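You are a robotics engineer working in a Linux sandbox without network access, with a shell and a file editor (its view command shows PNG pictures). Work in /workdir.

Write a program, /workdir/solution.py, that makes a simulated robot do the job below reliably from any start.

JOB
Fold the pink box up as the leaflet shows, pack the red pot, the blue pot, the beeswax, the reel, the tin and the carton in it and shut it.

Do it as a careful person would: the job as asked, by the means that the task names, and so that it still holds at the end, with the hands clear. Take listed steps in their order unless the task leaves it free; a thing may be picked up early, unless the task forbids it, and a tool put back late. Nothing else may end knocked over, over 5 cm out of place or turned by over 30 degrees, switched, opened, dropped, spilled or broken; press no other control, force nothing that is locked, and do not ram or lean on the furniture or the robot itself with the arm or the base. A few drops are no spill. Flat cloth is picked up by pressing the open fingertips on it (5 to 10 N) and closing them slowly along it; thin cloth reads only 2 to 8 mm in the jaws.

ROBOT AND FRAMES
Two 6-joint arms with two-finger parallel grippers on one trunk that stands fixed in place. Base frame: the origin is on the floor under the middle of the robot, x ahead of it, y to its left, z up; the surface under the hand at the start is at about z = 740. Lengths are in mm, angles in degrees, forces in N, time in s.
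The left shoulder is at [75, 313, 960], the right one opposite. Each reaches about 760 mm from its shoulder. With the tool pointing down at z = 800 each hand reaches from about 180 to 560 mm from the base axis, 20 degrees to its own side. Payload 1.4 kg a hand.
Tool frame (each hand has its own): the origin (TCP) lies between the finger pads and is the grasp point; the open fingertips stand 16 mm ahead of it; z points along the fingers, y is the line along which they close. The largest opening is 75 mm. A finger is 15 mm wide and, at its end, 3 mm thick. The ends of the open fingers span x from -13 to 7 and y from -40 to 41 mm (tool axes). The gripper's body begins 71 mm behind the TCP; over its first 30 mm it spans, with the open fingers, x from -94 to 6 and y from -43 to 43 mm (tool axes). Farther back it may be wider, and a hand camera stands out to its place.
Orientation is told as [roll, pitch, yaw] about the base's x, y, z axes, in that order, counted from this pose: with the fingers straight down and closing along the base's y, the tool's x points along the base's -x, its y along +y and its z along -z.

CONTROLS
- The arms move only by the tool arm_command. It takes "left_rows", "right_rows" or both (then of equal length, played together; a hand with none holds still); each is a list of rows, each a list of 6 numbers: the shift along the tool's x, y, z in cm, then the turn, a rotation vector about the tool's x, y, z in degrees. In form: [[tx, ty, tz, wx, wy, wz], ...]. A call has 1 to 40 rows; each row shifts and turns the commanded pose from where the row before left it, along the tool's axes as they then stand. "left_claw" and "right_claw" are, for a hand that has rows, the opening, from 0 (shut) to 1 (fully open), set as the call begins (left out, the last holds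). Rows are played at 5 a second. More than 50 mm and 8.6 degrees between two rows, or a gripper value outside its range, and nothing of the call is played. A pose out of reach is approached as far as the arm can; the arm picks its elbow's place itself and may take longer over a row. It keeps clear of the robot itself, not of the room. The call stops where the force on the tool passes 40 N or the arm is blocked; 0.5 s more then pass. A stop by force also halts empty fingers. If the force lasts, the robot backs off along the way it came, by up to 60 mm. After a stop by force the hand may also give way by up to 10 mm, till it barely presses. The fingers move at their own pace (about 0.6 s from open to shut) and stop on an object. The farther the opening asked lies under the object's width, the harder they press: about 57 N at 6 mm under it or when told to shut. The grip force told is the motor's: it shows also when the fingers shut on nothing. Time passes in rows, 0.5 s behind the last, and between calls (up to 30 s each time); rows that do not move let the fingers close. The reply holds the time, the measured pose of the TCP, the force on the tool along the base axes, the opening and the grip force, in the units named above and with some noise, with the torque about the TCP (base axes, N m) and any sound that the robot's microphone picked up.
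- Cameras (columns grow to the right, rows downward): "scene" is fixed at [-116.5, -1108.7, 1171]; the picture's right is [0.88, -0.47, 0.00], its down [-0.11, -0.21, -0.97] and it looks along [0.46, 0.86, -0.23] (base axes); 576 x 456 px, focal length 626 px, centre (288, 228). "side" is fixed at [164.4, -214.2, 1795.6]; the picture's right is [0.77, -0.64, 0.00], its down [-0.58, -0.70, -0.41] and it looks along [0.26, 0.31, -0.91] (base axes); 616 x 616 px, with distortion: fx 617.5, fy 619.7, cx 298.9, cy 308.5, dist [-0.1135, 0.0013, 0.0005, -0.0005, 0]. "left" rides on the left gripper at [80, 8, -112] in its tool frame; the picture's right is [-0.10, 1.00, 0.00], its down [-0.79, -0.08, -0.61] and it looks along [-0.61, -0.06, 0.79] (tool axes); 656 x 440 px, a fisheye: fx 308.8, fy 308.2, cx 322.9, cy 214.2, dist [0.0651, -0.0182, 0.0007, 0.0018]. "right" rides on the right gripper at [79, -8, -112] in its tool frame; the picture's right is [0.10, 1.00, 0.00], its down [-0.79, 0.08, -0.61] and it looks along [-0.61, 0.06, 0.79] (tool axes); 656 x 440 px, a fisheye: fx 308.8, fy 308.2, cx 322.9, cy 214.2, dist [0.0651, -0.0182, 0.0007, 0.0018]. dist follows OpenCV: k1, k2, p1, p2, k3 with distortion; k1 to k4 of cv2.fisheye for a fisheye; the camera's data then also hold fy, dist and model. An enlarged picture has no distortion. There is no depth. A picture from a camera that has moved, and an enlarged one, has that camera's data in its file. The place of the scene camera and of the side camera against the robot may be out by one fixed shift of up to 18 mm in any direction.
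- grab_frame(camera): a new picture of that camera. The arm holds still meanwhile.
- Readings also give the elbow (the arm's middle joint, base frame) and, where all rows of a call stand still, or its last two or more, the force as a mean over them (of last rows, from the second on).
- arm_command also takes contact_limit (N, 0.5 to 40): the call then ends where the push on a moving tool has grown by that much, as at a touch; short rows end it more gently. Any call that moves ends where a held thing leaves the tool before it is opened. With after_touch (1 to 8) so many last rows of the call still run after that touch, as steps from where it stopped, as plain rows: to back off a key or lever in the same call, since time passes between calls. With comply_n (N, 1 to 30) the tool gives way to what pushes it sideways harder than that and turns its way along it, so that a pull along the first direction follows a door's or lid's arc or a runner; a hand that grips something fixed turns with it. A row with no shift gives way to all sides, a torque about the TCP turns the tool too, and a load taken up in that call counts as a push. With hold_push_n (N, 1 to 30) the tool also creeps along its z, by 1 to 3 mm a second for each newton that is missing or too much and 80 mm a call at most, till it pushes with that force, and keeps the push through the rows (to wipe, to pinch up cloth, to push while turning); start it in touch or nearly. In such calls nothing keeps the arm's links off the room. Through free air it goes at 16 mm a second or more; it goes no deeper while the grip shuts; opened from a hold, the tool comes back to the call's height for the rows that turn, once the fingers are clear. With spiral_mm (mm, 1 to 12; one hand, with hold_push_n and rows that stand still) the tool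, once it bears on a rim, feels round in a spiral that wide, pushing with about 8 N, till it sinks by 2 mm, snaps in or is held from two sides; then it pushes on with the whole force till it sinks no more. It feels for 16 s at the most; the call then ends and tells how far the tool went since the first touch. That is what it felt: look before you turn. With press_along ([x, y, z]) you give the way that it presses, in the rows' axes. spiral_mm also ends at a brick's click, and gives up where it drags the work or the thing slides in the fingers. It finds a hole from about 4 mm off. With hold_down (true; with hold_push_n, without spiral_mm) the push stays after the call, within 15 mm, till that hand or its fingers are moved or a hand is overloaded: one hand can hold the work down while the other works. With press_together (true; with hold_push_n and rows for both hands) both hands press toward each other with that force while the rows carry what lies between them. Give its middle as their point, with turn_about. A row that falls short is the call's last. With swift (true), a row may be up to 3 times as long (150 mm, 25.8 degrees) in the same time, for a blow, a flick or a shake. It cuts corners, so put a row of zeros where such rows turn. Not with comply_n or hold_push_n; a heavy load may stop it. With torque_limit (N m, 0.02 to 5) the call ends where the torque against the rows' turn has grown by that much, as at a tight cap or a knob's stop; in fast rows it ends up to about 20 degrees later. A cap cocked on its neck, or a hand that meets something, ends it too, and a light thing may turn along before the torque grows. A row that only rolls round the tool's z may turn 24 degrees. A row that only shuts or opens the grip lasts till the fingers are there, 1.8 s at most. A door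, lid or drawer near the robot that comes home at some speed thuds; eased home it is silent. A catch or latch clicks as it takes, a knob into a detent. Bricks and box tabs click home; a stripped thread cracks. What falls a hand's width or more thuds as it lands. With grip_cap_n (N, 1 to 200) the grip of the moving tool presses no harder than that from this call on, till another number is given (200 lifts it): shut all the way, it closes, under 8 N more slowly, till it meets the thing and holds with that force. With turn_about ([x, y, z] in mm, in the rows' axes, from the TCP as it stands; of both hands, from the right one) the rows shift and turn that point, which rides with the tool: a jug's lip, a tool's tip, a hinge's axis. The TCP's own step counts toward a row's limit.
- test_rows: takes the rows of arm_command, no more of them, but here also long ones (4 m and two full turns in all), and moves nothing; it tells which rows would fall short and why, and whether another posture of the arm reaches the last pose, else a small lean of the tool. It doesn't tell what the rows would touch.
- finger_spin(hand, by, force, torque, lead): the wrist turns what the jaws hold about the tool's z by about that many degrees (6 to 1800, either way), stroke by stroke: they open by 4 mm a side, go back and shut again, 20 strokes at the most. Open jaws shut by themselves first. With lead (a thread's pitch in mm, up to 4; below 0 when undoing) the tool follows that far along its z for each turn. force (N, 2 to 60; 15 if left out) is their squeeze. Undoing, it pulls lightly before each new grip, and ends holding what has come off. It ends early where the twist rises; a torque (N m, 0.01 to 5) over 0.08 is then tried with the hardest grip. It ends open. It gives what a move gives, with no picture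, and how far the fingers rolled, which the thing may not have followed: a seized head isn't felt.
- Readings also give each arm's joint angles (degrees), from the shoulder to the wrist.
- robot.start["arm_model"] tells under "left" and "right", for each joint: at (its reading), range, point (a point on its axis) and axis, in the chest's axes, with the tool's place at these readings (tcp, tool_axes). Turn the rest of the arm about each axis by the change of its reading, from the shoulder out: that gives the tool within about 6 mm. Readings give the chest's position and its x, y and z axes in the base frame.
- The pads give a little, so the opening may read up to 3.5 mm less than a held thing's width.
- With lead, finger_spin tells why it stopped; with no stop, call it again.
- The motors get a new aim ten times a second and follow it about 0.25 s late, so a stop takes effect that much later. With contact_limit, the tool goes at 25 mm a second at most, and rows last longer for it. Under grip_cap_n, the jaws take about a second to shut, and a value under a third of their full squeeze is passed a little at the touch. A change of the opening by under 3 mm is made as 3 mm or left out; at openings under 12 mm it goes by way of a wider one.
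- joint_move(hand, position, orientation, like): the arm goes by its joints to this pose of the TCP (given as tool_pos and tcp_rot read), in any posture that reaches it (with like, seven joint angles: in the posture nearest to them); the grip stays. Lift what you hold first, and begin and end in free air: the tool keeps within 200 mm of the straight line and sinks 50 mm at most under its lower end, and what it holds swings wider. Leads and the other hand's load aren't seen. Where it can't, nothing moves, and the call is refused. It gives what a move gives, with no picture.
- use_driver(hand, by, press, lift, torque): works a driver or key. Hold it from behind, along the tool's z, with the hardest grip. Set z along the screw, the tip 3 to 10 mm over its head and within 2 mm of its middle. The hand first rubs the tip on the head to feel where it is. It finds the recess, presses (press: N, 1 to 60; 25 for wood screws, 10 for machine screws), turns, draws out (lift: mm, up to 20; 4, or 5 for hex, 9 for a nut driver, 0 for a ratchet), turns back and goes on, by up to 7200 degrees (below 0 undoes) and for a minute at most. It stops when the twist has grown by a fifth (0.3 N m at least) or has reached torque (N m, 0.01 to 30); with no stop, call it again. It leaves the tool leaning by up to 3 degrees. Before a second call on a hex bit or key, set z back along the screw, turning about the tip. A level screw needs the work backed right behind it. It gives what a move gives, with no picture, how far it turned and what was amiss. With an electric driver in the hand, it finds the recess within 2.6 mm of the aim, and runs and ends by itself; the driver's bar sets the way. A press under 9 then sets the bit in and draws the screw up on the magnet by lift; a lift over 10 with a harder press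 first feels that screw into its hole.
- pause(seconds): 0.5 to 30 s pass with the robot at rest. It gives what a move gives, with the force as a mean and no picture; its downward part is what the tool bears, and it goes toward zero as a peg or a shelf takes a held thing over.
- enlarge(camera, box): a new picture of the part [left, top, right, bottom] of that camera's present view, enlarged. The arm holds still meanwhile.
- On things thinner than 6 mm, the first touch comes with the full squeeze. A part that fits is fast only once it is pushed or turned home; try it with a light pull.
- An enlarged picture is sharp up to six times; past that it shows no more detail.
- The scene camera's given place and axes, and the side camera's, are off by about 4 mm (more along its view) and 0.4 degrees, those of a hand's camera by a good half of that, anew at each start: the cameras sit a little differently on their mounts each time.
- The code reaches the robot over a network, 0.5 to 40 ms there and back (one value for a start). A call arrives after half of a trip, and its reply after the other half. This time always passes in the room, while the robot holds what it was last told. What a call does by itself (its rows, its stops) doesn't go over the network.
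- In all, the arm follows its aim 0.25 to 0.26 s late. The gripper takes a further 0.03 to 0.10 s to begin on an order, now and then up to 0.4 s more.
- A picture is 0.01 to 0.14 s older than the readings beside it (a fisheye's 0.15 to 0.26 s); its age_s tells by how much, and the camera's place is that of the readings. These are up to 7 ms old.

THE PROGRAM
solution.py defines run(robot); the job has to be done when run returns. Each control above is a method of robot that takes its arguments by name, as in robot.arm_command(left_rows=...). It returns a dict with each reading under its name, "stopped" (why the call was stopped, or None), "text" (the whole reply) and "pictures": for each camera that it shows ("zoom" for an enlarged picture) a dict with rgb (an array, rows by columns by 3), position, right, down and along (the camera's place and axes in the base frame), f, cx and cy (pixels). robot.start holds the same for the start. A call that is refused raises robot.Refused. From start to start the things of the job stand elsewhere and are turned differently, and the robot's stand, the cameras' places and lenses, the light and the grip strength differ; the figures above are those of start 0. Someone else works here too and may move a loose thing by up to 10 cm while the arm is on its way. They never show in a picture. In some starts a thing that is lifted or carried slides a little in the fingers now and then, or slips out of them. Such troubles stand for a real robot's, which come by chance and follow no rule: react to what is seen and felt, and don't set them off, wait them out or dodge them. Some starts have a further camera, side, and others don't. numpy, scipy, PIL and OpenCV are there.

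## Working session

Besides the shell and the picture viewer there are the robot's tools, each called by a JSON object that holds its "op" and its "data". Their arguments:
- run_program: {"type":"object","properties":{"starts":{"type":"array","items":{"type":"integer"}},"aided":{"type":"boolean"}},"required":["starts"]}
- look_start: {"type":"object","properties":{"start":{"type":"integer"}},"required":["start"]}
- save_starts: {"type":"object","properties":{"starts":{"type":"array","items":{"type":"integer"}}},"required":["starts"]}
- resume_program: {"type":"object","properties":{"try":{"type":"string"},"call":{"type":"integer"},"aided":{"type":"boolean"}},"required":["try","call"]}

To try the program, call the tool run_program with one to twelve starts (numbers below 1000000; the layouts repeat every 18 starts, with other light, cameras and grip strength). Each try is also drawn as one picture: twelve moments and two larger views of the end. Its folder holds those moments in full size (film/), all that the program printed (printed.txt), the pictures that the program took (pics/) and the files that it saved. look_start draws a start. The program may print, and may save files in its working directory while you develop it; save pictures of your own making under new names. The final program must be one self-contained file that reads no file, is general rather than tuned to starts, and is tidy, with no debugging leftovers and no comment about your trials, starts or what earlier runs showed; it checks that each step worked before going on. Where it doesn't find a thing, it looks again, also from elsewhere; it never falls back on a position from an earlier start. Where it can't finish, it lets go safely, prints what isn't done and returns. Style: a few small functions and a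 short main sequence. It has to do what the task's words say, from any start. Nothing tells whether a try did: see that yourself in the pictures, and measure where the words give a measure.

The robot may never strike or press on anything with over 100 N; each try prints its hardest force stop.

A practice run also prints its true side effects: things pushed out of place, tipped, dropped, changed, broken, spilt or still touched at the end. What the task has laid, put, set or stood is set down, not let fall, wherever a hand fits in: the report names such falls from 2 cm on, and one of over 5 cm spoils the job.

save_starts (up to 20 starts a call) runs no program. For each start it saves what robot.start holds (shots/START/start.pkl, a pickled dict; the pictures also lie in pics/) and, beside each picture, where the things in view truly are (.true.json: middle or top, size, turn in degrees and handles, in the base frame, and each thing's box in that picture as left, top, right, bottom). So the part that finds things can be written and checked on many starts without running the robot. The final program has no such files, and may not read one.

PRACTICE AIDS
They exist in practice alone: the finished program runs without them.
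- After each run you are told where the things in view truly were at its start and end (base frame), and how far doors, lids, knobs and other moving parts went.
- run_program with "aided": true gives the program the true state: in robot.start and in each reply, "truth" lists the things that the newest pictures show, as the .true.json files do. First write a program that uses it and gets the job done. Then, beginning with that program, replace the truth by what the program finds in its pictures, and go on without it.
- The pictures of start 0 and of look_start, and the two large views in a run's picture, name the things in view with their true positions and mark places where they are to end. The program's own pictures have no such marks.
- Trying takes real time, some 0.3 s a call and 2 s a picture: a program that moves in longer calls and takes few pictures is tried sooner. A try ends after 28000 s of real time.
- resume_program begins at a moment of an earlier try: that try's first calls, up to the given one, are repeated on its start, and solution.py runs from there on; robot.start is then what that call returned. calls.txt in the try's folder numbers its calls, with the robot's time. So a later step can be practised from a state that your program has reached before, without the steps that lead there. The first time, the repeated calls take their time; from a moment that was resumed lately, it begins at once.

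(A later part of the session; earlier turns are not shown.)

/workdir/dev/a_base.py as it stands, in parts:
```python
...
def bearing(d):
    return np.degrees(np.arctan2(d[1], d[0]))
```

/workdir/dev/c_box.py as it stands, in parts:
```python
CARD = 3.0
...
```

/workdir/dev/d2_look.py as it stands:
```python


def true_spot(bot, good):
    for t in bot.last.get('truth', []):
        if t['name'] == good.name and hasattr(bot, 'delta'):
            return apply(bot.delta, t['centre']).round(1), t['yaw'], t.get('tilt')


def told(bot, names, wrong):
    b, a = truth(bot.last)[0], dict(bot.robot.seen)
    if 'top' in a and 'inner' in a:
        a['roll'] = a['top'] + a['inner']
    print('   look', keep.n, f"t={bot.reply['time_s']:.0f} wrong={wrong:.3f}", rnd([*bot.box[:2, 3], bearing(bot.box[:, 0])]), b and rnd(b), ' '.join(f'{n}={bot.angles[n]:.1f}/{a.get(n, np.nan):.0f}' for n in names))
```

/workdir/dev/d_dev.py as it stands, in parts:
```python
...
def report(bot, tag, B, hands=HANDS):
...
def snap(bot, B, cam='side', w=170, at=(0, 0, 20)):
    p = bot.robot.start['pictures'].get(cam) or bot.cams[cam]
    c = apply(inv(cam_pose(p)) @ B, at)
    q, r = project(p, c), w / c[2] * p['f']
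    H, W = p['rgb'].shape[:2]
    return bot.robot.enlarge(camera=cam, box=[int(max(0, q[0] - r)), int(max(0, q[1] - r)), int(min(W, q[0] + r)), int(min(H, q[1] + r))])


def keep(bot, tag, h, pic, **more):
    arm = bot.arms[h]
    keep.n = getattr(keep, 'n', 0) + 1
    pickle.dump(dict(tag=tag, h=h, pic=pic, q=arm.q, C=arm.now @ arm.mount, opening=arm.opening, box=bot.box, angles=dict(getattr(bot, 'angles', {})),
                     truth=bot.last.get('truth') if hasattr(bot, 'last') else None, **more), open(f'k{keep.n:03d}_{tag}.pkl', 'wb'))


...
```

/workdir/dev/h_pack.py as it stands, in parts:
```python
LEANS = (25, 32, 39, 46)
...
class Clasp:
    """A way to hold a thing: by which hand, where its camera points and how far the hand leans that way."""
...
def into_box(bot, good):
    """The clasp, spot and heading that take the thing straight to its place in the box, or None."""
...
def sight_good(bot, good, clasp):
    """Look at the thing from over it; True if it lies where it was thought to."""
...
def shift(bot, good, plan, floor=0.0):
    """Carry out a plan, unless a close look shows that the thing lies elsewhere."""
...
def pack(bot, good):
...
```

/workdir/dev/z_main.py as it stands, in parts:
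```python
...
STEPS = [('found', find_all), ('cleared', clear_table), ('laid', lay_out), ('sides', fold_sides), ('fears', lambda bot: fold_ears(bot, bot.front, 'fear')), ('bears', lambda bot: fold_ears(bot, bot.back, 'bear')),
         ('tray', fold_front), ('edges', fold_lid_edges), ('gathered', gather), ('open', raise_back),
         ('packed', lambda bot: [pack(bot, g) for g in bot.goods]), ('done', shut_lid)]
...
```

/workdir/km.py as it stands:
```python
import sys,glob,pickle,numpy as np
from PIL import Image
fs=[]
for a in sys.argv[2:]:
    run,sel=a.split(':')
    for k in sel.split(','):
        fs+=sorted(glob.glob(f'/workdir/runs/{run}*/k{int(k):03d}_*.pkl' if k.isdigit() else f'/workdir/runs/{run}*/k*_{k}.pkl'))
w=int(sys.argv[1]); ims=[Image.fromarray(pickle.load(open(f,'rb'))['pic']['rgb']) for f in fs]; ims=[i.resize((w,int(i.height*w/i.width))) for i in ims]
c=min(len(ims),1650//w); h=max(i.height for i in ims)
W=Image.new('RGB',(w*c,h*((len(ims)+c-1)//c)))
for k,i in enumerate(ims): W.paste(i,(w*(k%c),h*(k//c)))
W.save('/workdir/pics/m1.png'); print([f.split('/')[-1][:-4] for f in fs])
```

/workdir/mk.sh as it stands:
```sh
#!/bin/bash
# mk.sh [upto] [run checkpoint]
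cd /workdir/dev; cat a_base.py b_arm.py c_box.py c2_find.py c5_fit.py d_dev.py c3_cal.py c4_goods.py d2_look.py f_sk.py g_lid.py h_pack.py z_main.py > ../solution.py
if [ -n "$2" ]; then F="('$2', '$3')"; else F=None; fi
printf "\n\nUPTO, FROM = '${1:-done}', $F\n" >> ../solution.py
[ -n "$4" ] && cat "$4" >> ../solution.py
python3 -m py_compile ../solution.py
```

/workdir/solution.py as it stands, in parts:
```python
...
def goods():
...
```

```bash
cd /workdir; sed -n '1,/CHECKPOINT edges/p' runs/072_start0/log.txt | grep -E 'look|CHECK|FAIL|stop' | cut -c1-150;  sed -n '/CHECKPOINT edges/,$p' runs/072_start0/log.txt | cut -c1-190 | head -120
```

```text
   look 1 t=624 wrong=0.017 (386,-33,-0) (389,-34,742,0,0) wing+=0.0/0 wing-=0.9/0
   look 2 t=648 wrong=0.015 (389,-31,0) (389,-34,742,0,0) wing+=8.7/8 wing-=0.7/0
   look 3 t=671 wrong=0.015 (389,-31,0) (389,-34,742,0,0) wing+=25.4/25 wing-=0.5/0
   look 4 t=688 wrong=0.022 (392,-29,3) (394,-32,742,3,0) wing+=95.4/95 wing-=0.7/0
   stop: stopped in row 6 (left hand): the held thing left the tool; the comman []
   look 5 t=717 wrong=0.016 (389,-29,4) (394,-31,742,3,0) wing+=94.9/95 wing-=11.8/10
   look 6 t=740 wrong=0.016 (392,-28,4) (394,-31,741,3,0) wing+=95.4/95 wing-=28.4/28
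   look 7 t=756 wrong=0.017 (391,-28,3) (393,-31,742,2,0) wing+=95.3/95 wing-=93.5/93
CHECKPOINT wings 423 t=756
   look 8 t=787 wrong=0.014 (391,-30,3) (393,-31,741,2,0) flap=12.5/14
   look 9 t=797 wrong=0.016 (391,-30,3) (393,-31,741,2,0) flap=49.5/50
CHECKPOINT edges 449 t=808
CHECKPOINT edges 449 t=808
   red pot 0.90 [565.76 129.46] 0.0 was [559.26 128.96] (array([567.1, 129.2, 751. ]), 172.0, 0)
took red pot left 161 25 l (185,146,5) d(0,-3,-0) e(-2,-2,-2) F(3,-1,-1) o0 | [393, -31, 742, 2] flap=49.7
down False l (185,146,5) d(0,-3,-0) e(-2,-2,-2) F(3,-1,-1) o0 | [393, -31, 742, 2] 
   red pot 0.82 [618.76 125.46] 0.0 was [565.76 129.46] (array([619.1, 123.1, 751. ]), 173.0, 0)
   red pot 0.90 [622.26 124.46] 0.0 was [618.76 125.46] (array([619.1, 123.1, 751. ]), 173.0, 0)
took red pot left 163 25 l (242,140,4) d(1,-1,-0) e(-1,1,4) F(-1,0,-2) o36 | [393, -31, 742, 2] 
down True l (-14,-144,5) d(-2,-0,0) e(3,5,-0) F(1,-0,-3) o36 | [393, -31, 742, 2] 
   blue pot 0.94 [505.5 354.5] 0.0 was [505.  352.5] (array([509.6, 353.3, 751. ]), 20.0, 0)
took blue pot left -173 25 l (138,378,4) d(1,0,-1) e(4,-1,-1) F(2,0,-1) o37 | [393, -31, 742, 2] 
down True l (126,-42,5) d(-0,-1,0) e(-0,-1,2) F(0,-1,-4) o37 | [393, -31, 742, 2] 
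   reel 0.93 [605.  60.] 0.0 was [607.5  62.5] (array([605. ,  59.1, 750. ]), 126.0, 0)
took reel left 157 32 l (221,76,5) d(0,-1,0) e(0,1,1) F(2,-1,-1) o45 | [393, -31, 742, 2] 
down True l (58,-148,6) d(-3,-0,1) e(1,4,-4) F(-1,1,-1) o45 | [393, -31, 742, 2] 
   carton 0.69 [604. -75.] 66.0 was [605.  -72.5] (array([603.7, -75.9, 750. ]), 64.0, 0)
took carton right 246 32 r (211,-55,6) d(-1,-1,0) e(-2,2,-3) F(4,1,-1) o33 | [393, -31, 742, 2] 
down True r (120,-122,5) d(-1,-0,-1) e(-1,1,1) F(-0,0,-3) o33 | [393, -31, 742, 2] 
CHECKPOINT gathered 499 t=904
gripped r (-1,-79,25) d(-1,-1,-2) e(-4,1,-0) F(-2,-0,-7) o9 | [393, -32, 742, 2] inner=92.3
upright l (-2,71,142) d(-2,-1,-1) e(-1,2,-1) F(2,-1,1) o0 r (-1,-80,25) d(-1,-1,-2) e(-5,1,-4) F(-1,-1,-10) o9 | [393, -33, 742, 2] lid=25.6
   look 16 t=941 wrong=0.007 (391,-31,2) (393,-33,741,2,0) back=29.4/29 lid=10.0/26
CHECKPOINT open 512 t=941
   red pot 0.90 [ 380.45 -171.86] 0.0 was [ 376.95 -167.86] (array([ 380.5, -169.4,  751. ]), 135.0, 0)
took red pot right -157 25 r (-14,-138,3) d(-1,1,-2) e(0,3,2) F(2,1,-1) o37 | [393, -33, 741, 2] 
down True r (31,48,7) d(-0,-1,-0) e(-3,3,-2) F(-0,0,-2) o37 | [393, -33, 741, 2] back=28.5
   red pot 0.92 [422.76  20.11] 0.0 was [416.26  12.11] (array([419.9,  17.5, 754. ]), -156.0, 0)
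   blue pot 0.87 [517.75 -63.81] 0.0 was [518.75 -64.31] (array([515.7, -63.7, 751. ]), 5.0, 0)
took blue pot right -153 25 r (129,-36,4) d(1,1,-0) e(2,-2,-1) F(3,1,-1) o37 | [396, -33, 741, 2] 
down True r (-31,48,7) d(-1,-2,-1) e(-4,3,-2) F(-0,-0,-3) o37 | [396, -33, 741, 2] 
   blue pot 0.00 [ 223.89 -121.71] 0.0 was [353.89   8.29] (array([ 374.5, -190.4,  754. ]), 91.0, 0)
   blue pot 0.00 [ 223.89 -121.71] 0.0 was [353.89   8.29] (array([ 378.5, -197.4,  754. ]), 92.0, 0)
   blue pot 0.00 [ 223.89 -121.71] 0.0 was [353.89   8.29] (array([ 378.5, -197.4,  754. ]), 92.0, 0)
   blue pot 0.29 [ 385. -200.] 0.0 was [353.89   8.29] (array([ 378.5, -197.4,  754. ]), 92.0, 0)
   blue pot 0.63 [ 380.  -197.5] 0.0 was [353.89   8.29] (array([ 378.5, -197.4,  754. ]), 92.0, 0)
   blue pot 0.83 [ 380.5 -195.5] 0.0 was [ 380.  -197.5] (array([ 378.5, -197.4,  754. ]), 92.0, 0)
took blue pot right -162 25 r (-10,-163,6) d(4,1,1) e(4,-4,-7) F(2,0,-3) o40 | [435, -228, 741, 26] bear-=101.4
down True r (-30,47,8) d(-0,-2,-0) e(-4,1,-2) F(0,-0,-2) o40 | [405, 49, 742, 101] back=29.7
   blue pot 0.86 [362.45   7.89] 0.0 was [357.45   7.39] (array([359.9,   6.6, 754. ]), 170.0, 0)
took blue pot right -74 25 r (-22,26,47) d(5,-16,43) e(-14,8,-32) F(2,10,-24) o58 | [405, 50, 741, 101] bear-=95.9 side-=91.7
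down False r (-22,26,47) d(5,-16,43) e(-14,8,-32) F(2,10,-24) o58 | [405, 50, 741, 101] 
   blue pot 0.82 [359.95  11.39] 0.0 was [362.45   7.89] (array([357.9,  11.6, 754. ]), 169.0, 0)
   blue pot 0.84 [358.95  13.39] 0.0 was [359.95  11.39] (array([357.9,  11.6, 754. ]), 169.0, 0)
   beeswax 0.89 [ 588. -192.] 0.0 was [ 587.5 -192.5] (array([ 587.5, -192.9,  749. ]), 19.0, 0)
took beeswax right -168 25 r (196,-168,5) d(3,0,0) e(-1,-5,-3) F(1,0,-1) o38 | [404, 53, 741, 100] bear-=87.5
down True r (-31,2,49) d(-1,-1,41) e(6,5,-13) F(6,8,-25) o38 | [404, 54, 741, 100] lid=10.6
   beeswax 0.27 [379.12 -55.58] 0.0 was [353.12 -24.58] (array([388.8, -39.5, 756. ]), -9.0, 96)
   beeswax 0.30 [389.62 -39.08] 0.0 was [353.12 -24.58] (array([388.8, -39.5, 756. ]), -9.0, 96)
   beeswax 0.29 [388.12 -40.58] 0.0 was [353.12 -24.58] (array([388.8, -39.5, 756. ]), -9.0, 96)
   beeswax 0.24 [390. -30.] 0.0 was [353.12 -24.58] (array([388.8, -39.5, 756. ]), -9.0, 96)
   beeswax 0.32 [387.5 -37.5] 0.0 was [353.12 -24.58] (array([388.8, -39.5, 756. ]), -9.0, 96)
   beeswax 0.00 [ 570.  -277.5] 0.0 was [353.12 -24.58] (array([388.8, -39.5, 756. ]), -9.0, 96)
   beeswax 0.27 [390. -40.] 0.0 was [353.12 -24.58] (array([388.8, -39.5, 756. ]), -9.0, 96)
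FAILED the beeswax is not to be seen
```

```bash
cd /workdir; cat > /tmp/x1.py <<'E'
_move = move
def move(bot, h, way, opening=None, **o):
    ok = _move(bot, h, way, opening, **o)
    if getattr(bot, 'spy', 0):
        report(bot, 'spy', bot.box, [h])
        keep(bot, 'spy', h, snap(bot, bot.box, 'scene', 150, (0, 0, 40))['pictures']['zoom'])
    return ok
def exp(bot):
    pack(bot, bot.goods[0])
    bot.spy = 1
    shift(bot, bot.goods[1], into_box(bot, bot.goods[1]), CARD)
    bot.spy = 0
    sight_good(bot, bot.goods[1], Clasp(bot.goods[1], bot.front, bearing(-bot.box[:, 1]), LEANS[0]))
STEPS[-2] = ('packed', exp)
E
./mk.sh packed 072 open /tmp/x1.py
```

```text
(no output)
```

{"op": "resume_program", "data": {"try": "072_start0", "call": 512, "aided": true}}

```text
start 0: the program ran to its end; ended at 980 s after 32 calls; force stops 0; side effects: none; picture: runs/073_start0/film.png
truly, at the start (base frame, mm): pink box middle [386.0, -24.0, 741.0], turned 5.0 degrees; red pot middle [537.0, 235.0, 751.0], turned -177.0 degrees; pink box inside top [386.0, -22.0, 743.0], turned 5.0 degrees; blue pot middle [512.0, 352.0, 751.0], turned 20.0 degrees; beeswax middle [591.0, -194.0, 749.0], turned 19.0 degrees; reel middle [608.0, 58.0, 750.0], turned 126.0 degrees; tin middle [535.0, 51.0, 749.0], turned -180.0 degrees; carton middle [607.0, -77.0, 750.0], turned 64.0 degrees; purple t-shirt middle [447.0, 669.0, 765.0], its own corners (two of the hem, then the upper outer ends) [[380.0, 667.0, 742.0], [446.0, 644.0, 767.0], [424.0, 749.0, 741.0], [426.0, 591.0, 741.0]], the middle of its top edge [517.0, 741.0, 741.0], 20% lying open; teal peg bar middle [436.0, -528.0, 753.0], turned -87.0 degrees; pink peg bar middle [486.0, -532.0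, 753.0], turned 88.0 degrees; pink box lid flap middle [360.0, 277.0, 741.0], turned to 0.0 degrees (shut 90.0, open 0.0); pink peg bar middle [536.0, -528.0, 753.0], turned -89.0 degrees; pink box inner wall middle [400.0, -183.0, 741.0], turned to 0.0 degrees (shut 90.0, open 0.0); pink box left front ear middle [295.0, -139.0, 741.0], turned to -0.0 degrees (shut 90.0, open 0.0); pink box wall top middle [398.0, -156.0, 741.0], turned to -0.0 degrees (shut 90.0, open 0.0)
truly, at the end (base frame, mm): pink box middle [394.0, -33.0, 741.0], turned 2.0 degrees; red pot middle [422.0, 14.0, 754.0], turned -156.0 degrees; pink box inside top [394.0, -31.0, 743.0], turned 2.0 degrees; blue pot middle [360.0, 11.0, 754.0], turned 70.0 degrees; beeswax middle [591.0, -194.0, 749.0], turned 19.0 degrees; reel middle [456.0, -174.0, 750.0], turned 99.0 degrees; tin middle [567.0, -3.0, 749.0], turned 176.0 degrees; carton middle [518.0, -145.0, 750.0], turned 77.0 degrees; pink box left side middle [317.0, -36.0, 766.0], turned to 90.0 degrees (shut 90.0, open 0.0); pink box left back ear middle [341.0, 43.0, 765.0], turned to 91.5 degrees (shut 90.0, open 0.0); pink box wall top middle [396.0, -112.0, 790.0], turned to 86.9 degrees (shut 90.0, open 0.0); pink box right back ear middle [441.0, 46.0, 766.0], turned to 91.6 degrees (shut 90.0, open 0.0); pink box left front ear middle [349.0, -113.0, 766.0], turned to 89.6 degrees (shut 90.0, open 0.0); pink box inner wall middle [396.0, -108.0, 766.0], turned to 92.2 degrees (shut 90.0, open 0.0); pink box back wall middle [390.0, 70.0, 753.0], turned to 28.3 degrees (shut 90.0, open 0.0); pink box front wall middle [397.0, -115.0, 766.0], turned to 89.4 degrees (shut 90.0, open 0.0)
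truly, parts that move: pink box lid flap turns from 90 (shut) to 0 (open) degrees: 0 at the start, 0 to 101.1 on the way, 49.4 at the end; pink box inner wall turns from 90 (shut) to 0 (open) degrees: 0 at the start, 0 to 92.3 on the way, 92.2 at the end; pink box left front ear turns from 90 (shut) to 0 (open) degrees: -0 at the start, -0 to 89.8 on the way, 89.6 at the end; pink box wall top turns from 90 (shut) to 0 (open) degrees: -0 at the start, -0 to 88.6 on the way, 86.9 at the end; pink box left lid wing turns from 90 (shut) to 0 (open) degrees: 0.6 at the start, 0.2 to 172 on the way, 93.1 at the end; pink box lid turns from 90 (shut) to 0 (open) degrees: -0.1 at the start, -0.1 to 25.6 on the way, 10.5 at the end; pink box back wall turns from 90 (shut) to 0 (open) degrees: 0.1 at the start, -0.2 to 28.6 on the way, 28.3 at the end; pink box right back ear turns from 90 (shut) to 0 (open) degrees: 91.9 at the start, 91.6 to 91.9 on the way, 91.6 at the end
```

```bash
cd /workdir; cat runs/073_start0/log.txt | cut -c1-170; python3 km.py 400 073:spy
```

```text
   red pot 0.88 [ 380.45 -171.86] 0.0 was [ 376.95 -167.86] (array([ 380.5, -169.4,  751. ]), 135.0, 0)
took red pot right -157 25 r (-13,-137,4) d(0,3,-1) e(2,1,5) F(2,0,-1) o37 | [393, -33, 741, 2] 
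down True r (30,49,8) d(-1,-1,-0) e(-2,4,-1) F(-1,0,-3) o37 | [393, -33, 741, 2] back=28.5
   red pot 0.95 [420.    18.96] 0.0 was [413.5   13.96] (array([418.9,  15.5, 754. ]), -156.0, 0)
   blue pot 0.87 [517.75 -63.81] 0.0 was [518.75 -64.31] (array([515.7, -63.7, 751. ]), 5.0, 0)
spy r (109,-45,55) d(-1,-0,-1) e(-3,2,-1) F(-1,-0,-1) o58 | [394, -33, 741, 2] 
spy r (126,-37,4) d(-2,-0,-1) e(-2,3,-2) F(2,1,-2) o58 | [394, -33, 741, 2] 
spy r (129,-36,4) d(1,1,-1) e(-0,-3,-3) F(2,1,-1) o37 | [394, -33, 741, 2] 
took blue pot right -153 25 r (129,-36,4) d(1,1,-1) e(-0,-3,-3) F(2,1,-1) o37 | [394, -33, 741, 2] 
spy r (127,-37,61) d(-1,-1,-0) e(-1,0,-3) F(-0,0,1) o37 | [394, -33, 741, 2] 
spy r (-30,48,59) d(-0,-2,-2) e(-2,-1,1) F(2,2,0) o37 | [394, -33, 741, 2] 
spy r (-31,48,7) d(-1,-1,-1) e(-5,3,-1) F(-1,0,-2) o37 | [394, -33, 741, 2] 
down True r (-31,48,7) d(-1,-1,-1) e(-5,3,-1) F(-1,0,-2) o37 | [394, -33, 741, 2] 
spy r (-31,48,7) d(-1,-1,-1) e(-4,2,-1) F(-0,-0,-1) o49 | [394, -33, 741, 2] 
spy r (-29,37,96) d(1,2,3) e(1,-2,1) F(-2,-2,1) o49 | [394, -33, 741, 2] 
   blue pot 0.91 [358.79  13.68] 0.0 was [353.79   7.18] (array([356.9,  12.6, 754. ]), 70.0, 0)
CHECKPOINT packed 544 t=980
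['k004_spy', 'k005_spy', 'k006_spy', 'k007_spy', 'k008_spy', 'k009_spy', 'k010_spy', 'k011_spy']
```

View /workdir/pics/m1.png

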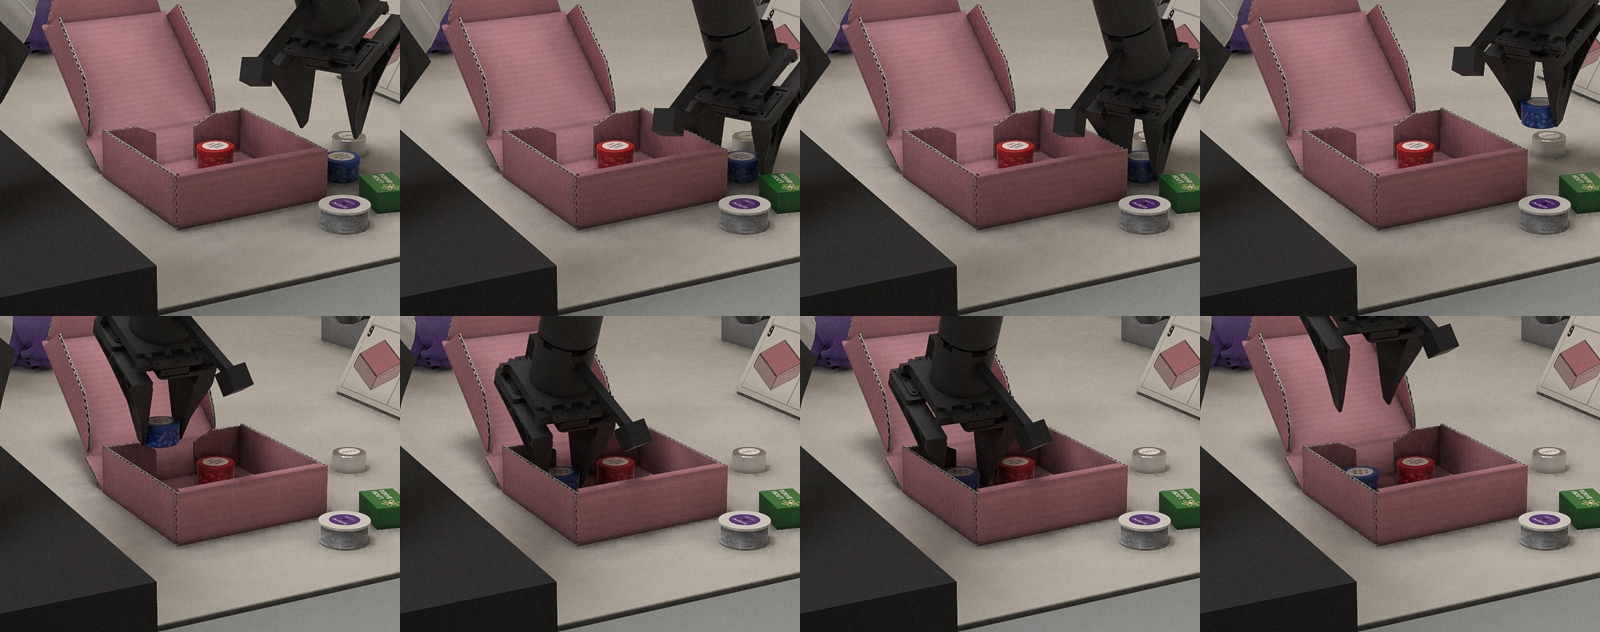

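```bash
cd /workdir; ls runs/072_start0/ | grep ^k0 | tr '\n' ' '; ls runs/072_start0/film; sed -n '525,545p' runs/072_start0/calls.txt | tr '\n' ';'; sed -n '525,545p' runs/073_start0/calls.txt | tr '\n' ';'; python3 km.py 540 072:18,19,20,21,22,23
```

```text
k001_look.pkl k002_look.pkl k003_look.pkl k004_look.pkl k005_look.pkl k006_look.pkl k007_look.pkl k008_look.pkl k009_look.pkl k010_item.pkl k011_item.pkl k012_item.pkl k013_item.pkl k014_item.pkl k015_item.pkl k016_look.pkl k017_item.pkl k018_item.pkl k019_item.pkl k020_item.pkl k021_item.pkl k022_item.pkl k023_survey.pkl k024_survey.pkl k025_survey.pkl k026_survey.pkl k027_item.pkl k028_item.pkl k029_item.pkl k030_item.pkl k031_item.pkl k032_item.pkl k033_item.pkl k034_item.pkl k035_survey.pkl k036_survey.pkl k037_survey.pkl k038_survey.pkl k039_survey.pkl k040_survey.pkl k041_survey.pkl k042_survey.pkl 00_554s.png
01_584s.png
02_615s.png
03_683s.png
04_723s.png
05_764s.png
06_808s.png
07_853s.png
08_898s.png
09_997s.png
10_1050s.png
11_1064s.png
525 966.1 s arm_command;526 966.1 s grab_frame;527 967.3 s arm_command;528 969.2 s arm_command;529 972.0 s arm_command;530 973.3 s arm_command;531 976.8 s arm_command;532 978.6 s arm_command;533 979.9 s arm_command;534 981.4 s arm_command;535 986.2 s arm_command;536 989.9 s arm_command;537 989.9 s grab_frame;538 990.9 s arm_command;539 990.9 s grab_frame;540 992.0 s arm_command;541 992.0 s grab_frame;542 994.9 s arm_command;543 994.9 s grab_frame;544 994.9 s grab_frame;545 996.6 s arm_command;525 963.8 s arm_command;526 963.8 s grab_frame;527 964.9 s arm_command;528 964.9 s enlarge;529 966.9 s arm_command;530 966.9 s enlarge;531 969.6 s arm_command;532 969.6 s enlarge;533 971.0 s arm_command;534 971.0 s enlarge;535 974.5 s arm_command;536 974.6 s enlarge;537 976.3 s arm_command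;538 976.3 s enlarge;539 977.7 s arm_command;540 977.7 s enlarge;541 979.2 s arm_command;542 979.2 s enlarge;543 980.2 s arm_command;544 980.2 s grab_frame;['k018_item', 'k019_item', 'k020_item', 'k021_item', 'k022_item', 'k023_survey']
```

View /workdir/pics/m1.png

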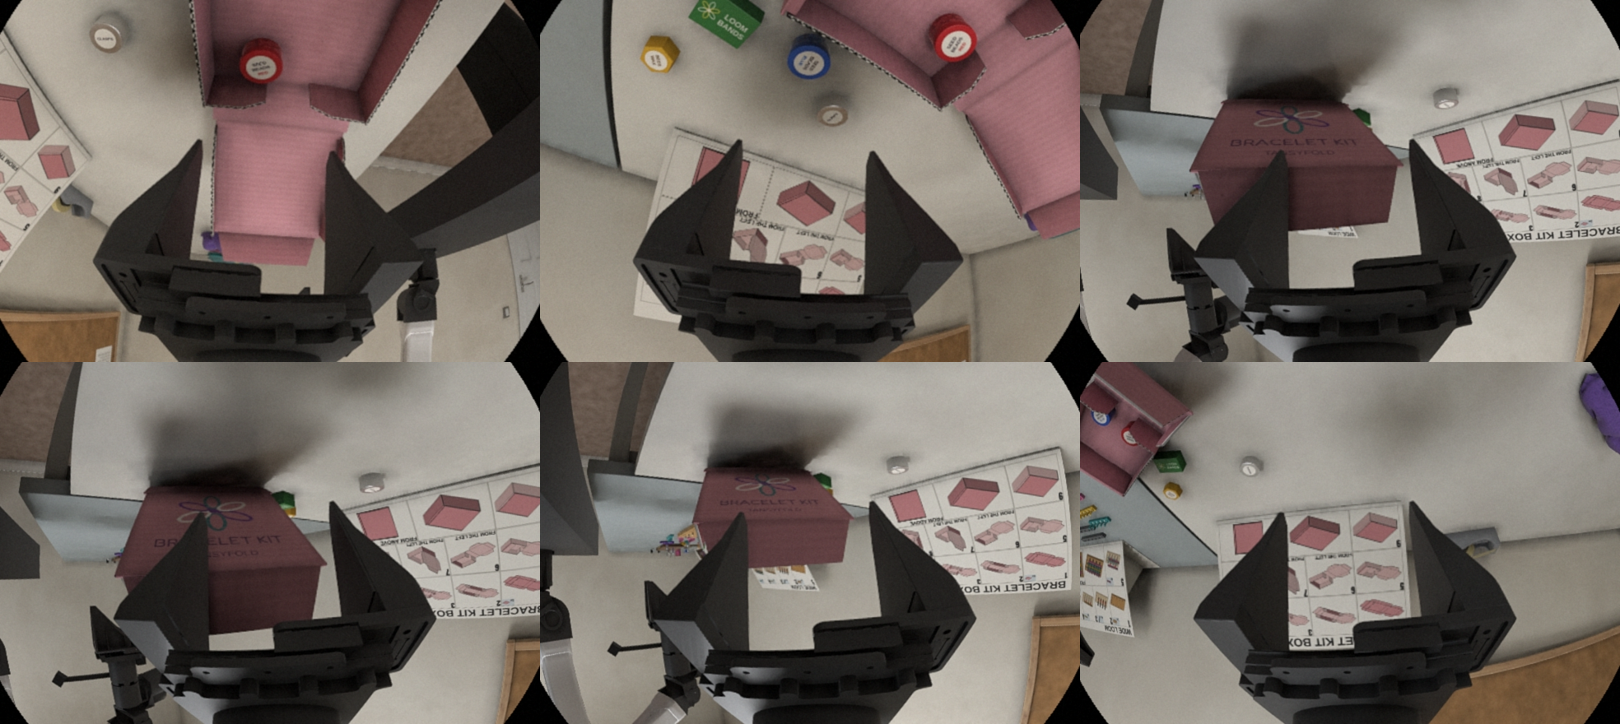

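```bash
cd /workdir; cat mk.sh; wc -l dev/*.py; cat dev/a_base.py dev/b_arm.py
```

```text
#!/bin/bash
# mk.sh [upto] [run checkpoint]
cd /workdir/dev; cat a_base.py b_arm.py c_box.py c2_find.py c5_fit.py d_dev.py c3_cal.py c4_goods.py d2_look.py f_sk.py g_lid.py h_pack.py z_main.py > ../solution.py
if [ -n "$2" ]; then F="('$2', '$3')"; else F=None; fi
printf "\n\nUPTO, FROM = '${1:-done}', $F\n" >> ../solution.py
[ -n "$4" ] && cat "$4" >> ../solution.py
python3 -m py_compile ../solution.py
   116 dev/a_base.py
   213 dev/b_arm.py
    79 dev/base.py
    31 dev/bot0.py
    31 dev/c2_find.py
    54 dev/c3_cal.py
    96 dev/c4_goods.py
    78 dev/c5_fit.py
   156 dev/c_box.py
    37 dev/cal1.py
    34 dev/cam.py
    13 dev/d2_look.py
   101 dev/d_dev.py
    48 dev/dry.py
    23 dev/e1.py
    24 dev/e2.py
    39 dev/e3.py
    60 dev/e4.py
    31 dev/e5.py
    81 dev/e6.py
     3 dev/e7.py
    33 dev/e8.py
   364 dev/f_sk.py
   298 dev/f_sk_old.py
   330 dev/f_sk_v2.py
    70 dev/fit0.py
   119 dev/g_lid.py
   230 dev/h_pack.py
    35 dev/off.py
    58 dev/z_main.py
  2885 total
import re
from itertools import product

import numpy as np
import cv2
from scipy.optimize import least_squares
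from scipy.spatial.transform import Rotation as Rot

HANDS = ('left', 'right')
DOWN = np.diag([-1.0, 1.0, -1.0])
TABLE = 740.0
TIP = 16.0
U, V, UP = np.eye(3)


class Failed(Exception):
    pass


def rotv(v):
    return cv2.Rodrigues(np.radians(np.asarray(v, float)))[0]


def vec(R):
    return np.degrees(Rot.from_matrix(R).as_rotvec())


def unit(v):
    return np.asarray(v, float) / np.linalg.norm(v)


def pose(p, R=np.eye(3)):
    T = np.eye(4)
    T[:3, :3], T[:3, 3] = R, p
    return T


def inv(T):
    return pose(-T[:3, :3].T @ T[:3, 3], T[:3, :3].T)


def apply(T, X):
    return np.asarray(X, float) @ T[:3, :3].T + T[:3, 3]


def about(point, v):
    R = rotv(v)
    return pose(point - R @ point, R)


def flat_pose(x, y, yaw):
    return pose([x, y, TABLE], rotv([0, 0, yaw]))


def rpy(r, p, y):
    return Rot.from_euler('xyz', [r, p, y], degrees=True).as_matrix() @ DOWN


def blend(A, B, t):
    return pose(A[:3, 3] + t * (B[:3, 3] - A[:3, 3]), A[:3, :3] @ rotv(t * vec(A[:3, :3].T @ B[:3, :3])))


def gap(A, B):
    return np.linalg.norm(A[:3, 3] - B[:3, 3]), np.linalg.norm(vec(A[:3, :3].T @ B[:3, :3]))


def read_pose(r, h):
    return pose(r[h + '_tool_pos'], rpy(*r[h + '_tcp_rot']))


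def cam_pose(pic):
    return pose(pic['position'], Rot.from_matrix(np.array([pic['right'], pic['down'], pic['along']]).T).as_matrix())


def project(pic, c):
    """Pixels of points given in the camera's frame."""
    x, y, z = c[..., 0], c[..., 1], c[..., 2]
    k = pic.get('dist')
    if pic.get('model') == 'fisheye':
        r = np.hypot(x, y) + 1e-9
        t = np.arctan2(r, z)
        s = t * (1 + t**2 * (k[0] + t**2 * (k[1] + t**2 * (k[2] + t**2 * k[3])))) / r
    else:
        s = 1 / np.maximum(z, 1.0)
        if k is not None:
            r2 = np.minimum((x * x + y * y) * s * s, 1.5)
            s = s * (1 + r2 * (k[0] + r2 * k[1]))
    return np.stack([pic['f'] * x * s + pic['cx'], pic.get('fy', pic['f']) * y * s + pic['cy']], -1)


def tool_at(tip, line, up, camera):
    """The tool's pose from the place between its fingertips, its closing line, the way up its fingers and its camera's side."""
    z = -unit(up)
    y = unit(line - z * np.dot(line, z))
    y = y * np.sign(np.cross(y, z) @ camera)
    return pose(np.asarray(tip) - TIP * z, np.array([np.cross(y, z), y, z]).T)


def sin(a):
    return np.sin(np.radians(a))


def cos(a):
    return np.cos(np.radians(a))


def turned(a, b, angle):
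    return a * cos(angle) + b * sin(angle)


def heading(angle):
    return turned(U, V, angle)


def bearing(d):
    return np.degrees(np.arctan2(d[1], d[0]))


REAL = [0, 1, 3, 4, 5, 6]
LAG = np.array([0.15, 0.85, 0.55, 0.4, 0.42, 0.4])
STIFF = np.array([70, 70, 70, 11, 11, 10.0])
NO_PUSH = np.zeros(6)


class Arm:
    """One arm: its chain of joints, its calibration and the command it follows."""

    def __init__(self, start, name):
        m, chest = start['arm_model'][name], np.array(start['chest position'])
        self.name = name
        self.q0 = np.array(m['at'])[REAL]
        self.lo, self.hi = np.array(m['range'])[REAL].T
        self.points = np.array(m['point'])[REAL] + chest
        self.axes = np.array([unit(a) for a in np.array(m['axis'])[REAL]])
        self.T0 = pose(np.array(m['tcp']) + chest, Rot.from_matrix(np.array(m['tool_axes']).T).as_matrix())
        self.offset, self.seat = np.zeros(6), np.eye(4)
        self.side = 1 if name == 'left' else -1
        self.mount = self.told_mount = inv(read_pose(start, name)) @ cam_pose(start['pictures'][name])
        self.read(start)
        self.resync()

    def chain(self, q):
        T, pts, axs = np.eye(4), np.empty((6, 3)), np.empty((6, 3))
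        for i, d in enumerate(q - self.q0):
            pts[i], axs[i] = apply(T, self.points[i]), T[:3, :3] @ self.axes[i]
            T = T @ about(self.points[i], self.axes[i] * d)
        return T @ self.T0, pts, axs

    def solve(self, T, q, margin=0.0):
        q = np.array(q, float)
        for _ in range(30):
            F, pts, axs = self.chain(q)
            e = np.r_[T[:3, 3] - F[:3, 3], 200 * cv2.Rodrigues(T[:3, :3] @ F[:3, :3].T)[0].ravel()]
            if np.linalg.norm(e) < 0.05:
                break
            J = np.vstack([np.cross(axs, F[:3, 3] - pts).T, 200 * axs.T])
            d = np.degrees(J.T @ np.linalg.solve(J @ J.T + 20 * np.eye(6), e))
            q = np.clip(q + d / max(1, np.abs(d).max() / 25), self.lo + margin, self.hi - margin)
        return q, np.linalg.norm(e)

    def sag(self, q):
        T, pts, axs = self.chain(q)
        lever = np.cross(apply(T, [-35, 0, -100]) - pts, [0, 0, -1])
        return (lever * axs).sum(1) * np.array([0, 0, 0, 0.006, 0.007, 0])

    def true(self, q):
        return self.seat @ self.chain(q + self.offset + self.sag(q))[0]

    def eye(self, q=None):
        return self.true(self.q if q is None else q) @ self.mount

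    def joints(self, T, seed, margin=3.0):
        q, err = self.solve(inv(self.seat) @ T, seed + self.offset, margin)
        return q - self.offset - self.sag(q), err

    def posture(self, T, margin=3.0):
        """Joint angles for a pose, however far off it is, or None."""
        out = T[:2, 3] - self.points[0][:2]
        for roll in (0, 75, -75):
            q, err = self.joints(T, np.array([np.degrees(np.arctan2(out[1], out[0])), 45, 85, 50, 90, roll]), margin)
            if err < 1:
                return q

    def read(self, r):
        self.q = self.solve(read_pose(r, self.name), np.array(r[self.name + '_joint angles'])[REAL], -5)[0]
        self.force = np.array(r.get(self.name + '_mean force', r[self.name + '_wrist_force']))
        self.opening = r[self.name + '_opening']

    def resync(self):
        self.aim, self.lead, self.push, self.adrift = self.q.copy(), np.zeros(6), NO_PUSH, True

    def give(self, q):
        """Degrees that the joints give per newton at the fingertips."""
        T, pts, axs = self.chain(q)
        return np.degrees(np.hstack([np.cross(axs, apply(T, [0, 0, TIP]) - pts), axs]) / 1000 / STIFF[:, None])

    def command(self, aim, lead, push):
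        return self.chain(aim + lead + self.give(aim) @ push)[0]

    def bearable(self, q, push):
        """The push, lessened so that the command stays near enough to the tool not to count as blocked."""
        far = gap(self.command(q, 0, push), self.chain(q)[0])[0] if push.any() else 0
        return push * min(1, 86 / (far + 1e-6))

    @property
    def load(self):
        """The force that the fingertips exert, from how far the joints are held back."""
        G, w = self.give(self.q), 1 / (LAG + 0.2)
        return np.linalg.lstsq(G[:, :3] * w[:, None], (self.aim + G @ self.push - self.q) * w, rcond=None)[0]

    @property
    def now(self):
        return self.true(self.q)

    @property
    def goal(self):
        return self.true(self.aim)

    def rows(self, path):
        """Rows that lead through the joint path, ahead of it by the joints' friction."""
        rows, states, aim, lead = [], [], self.aim, self.lead
        last = self.command(aim, lead, self.push)
        for q, push in path:
            lead = np.clip(lead + 3 * (q - aim), -LAG, LAG)
            aim, T = q, self.command(q, lead, push)
            D, last = inv(last) @ T, T
            rows.append([float(x) for x in np.r_[D[:3, 3] / 10, vec(D[:3, :3])]])
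            states.append((aim, lead, push))
        return rows, states


class Bot:
    def __init__(self, robot):
        self.robot, self.reply, self.held, self.box, self.clicks = robot, robot.start, None, None, 0
        self.arms = {h: Arm(robot.start, h) for h in HANDS}

    def take(self, reply):
        self.reply = reply
        self.clicks += reply.get('heard', '').count('click')
        for a in self.arms.values():
            a.read(reply)

    def plan(self, ways, step, turn):
        paths = {h: [(self.arms[h].aim, self.arms[h].push)] for h in ways}
        for i in range(max(map(len, ways.values()))):
            legs, n = {}, 1
            for h, way in ways.items():
                w, (q, push) = way[min(i, len(way) - 1)], paths[h][-1]
                B, end = w if isinstance(w, tuple) else (w, NO_PUSH)
                legs[h] = self.arms[h].true(q), B, push, np.r_[end, NO_PUSH][:6]
                d, a = gap(*legs[h][:2])
                n = max(n, int(np.ceil(max(d / step, a / turn, np.linalg.norm(end[:3] - push[:3]) / 1.5) - 0.05)))
            for h, (A, B, push, end) in legs.items():
                for t in np.arange(1, n + 1) / n:
                    q, err = self.arms[h].joints(blend(A, B, t), paths[h][-1][0])
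                    paths[h].append((q, self.arms[h].bearable(q, push + t * (end - push))))
                if err > 3:
                    raise Failed(f'the {h} hand does not reach {B[:3, 3].round()} ({err:.0f}, {q.round()})')
        return {h: p[1:] for h, p in paths.items()}

    def split(self, paths):
        """The joint paths, with more steps where one would be too long for a row."""
        while True:
            rows = np.array([self.arms[h].rows(p)[0] for h, p in paths.items()])
            parts = np.ceil((np.linalg.norm(rows.reshape(len(rows), -1, 2, 3), axis=3) / [4.9, 8.4]).max((0, 2)) + 1e-6).astype(int)
            if parts.max() == 1:
                return paths
            paths = {h: [(a[0] + (b[0] - a[0]) * t, a[1] + (b[1] - a[1]) * t)
                         for a, b, n in zip([(self.arms[h].aim, self.arms[h].push)] + p, p, parts) for t in np.arange(1, n + 1) / n]
                     for h, p in paths.items()}

    def play(self, paths, hold=0, **options):
        """Play joint paths; False if force or reach stopped them. A stop slackens both arms, so a hand that holds the box presses anew."""
        paths = {h: p + p[-1:] * hold for h, p in paths.items()}
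        while all(paths.values()):
            paths = self.split(paths)
            made = {h: self.arms[h].rows(p[:40]) for h, p in paths.items()}
            r = self.robot.arm_command(**{h + '_rows': rows for h, (rows, _) in made.items()}, **options)
            self.take(r)
            stop, short = r['stopped'] or '', [k for k in r if 'out of reach' in k]
            for h, arm in self.arms.items():
                if stop or any(k.startswith(h) for k in short):
                    arm.resync()
                elif h in made:
                    arm.aim, arm.lead, arm.push = made[h][1][-1]
            if stop or short: print('   stop:', stop[:70], [(k, r[k]) for k in short])
            if stop and self.held and self.held[0] not in paths:
                self.go(**{self.held[0]: (self.arms[self.held[0]].now, self.held[1])})
            slip = re.search(r'row (\d+).*left the tool', stop)
            if (stop or short) and not slip:
                return False
            paths = {h: p[int(slip[1]) if slip else 40:] for h, p in paths.items()}
        return True

    def go(self, step=36, turn=6, **kw):
        ways = {h: kw.pop(h) for h in HANDS if h in kw}
        ways = {h: w if isinstance(w, list) else [w] for h, w in ways.items()}
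        return self.play(self.plan(ways, step, turn), **kw)

    def swing(self, **kw):
        """Through free air, by the joints."""
        ends = {}
        for h in HANDS:
            if h in kw:
                T = kw.pop(h)
                ends[h] = self.arms[h].posture(T)
                if ends[h] is None:
                    raise Failed(f'the {h} hand does not reach {T[:3, 3].round()}')
        n = 1
        while True:
            paths = {h: list(np.linspace(self.arms[h].aim, q, n + 1)) for h, q in ends.items()}
            poses = [[self.arms[h].chain(q)[0] for q in p] for h, p in paths.items()]
            worst = max(max(d / 36, a / 6) for p in poses for d, a in map(gap, p, p[1:]))
            if worst <= 1:
                return self.play({h: [(q, NO_PUSH) for q in p[1:]] for h, p in paths.items()}, **kw)
            n = max(n + 1, int(n * worst))

    def anchor(self, h):
        """In free air, make the robot's own command the one that is known here."""
        arm = self.arms[h]
        if arm.adrift:
            T = arm.chain(arm.aim)[0]
            turn = Rot.from_matrix(T[:3, :3] @ DOWN).as_euler('xyz', degrees=True)
            self.take(self.robot.joint_move(hand=h, position=T[:3, 3].tolist(), orientation=turn.tolist()))
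            arm.lead, arm.push, arm.adrift = np.zeros(6), NO_PUSH, False

    def picture(self, h):
        self.last = self.robot.grab_frame(camera=h)
        return self.last['pictures'][h]
```

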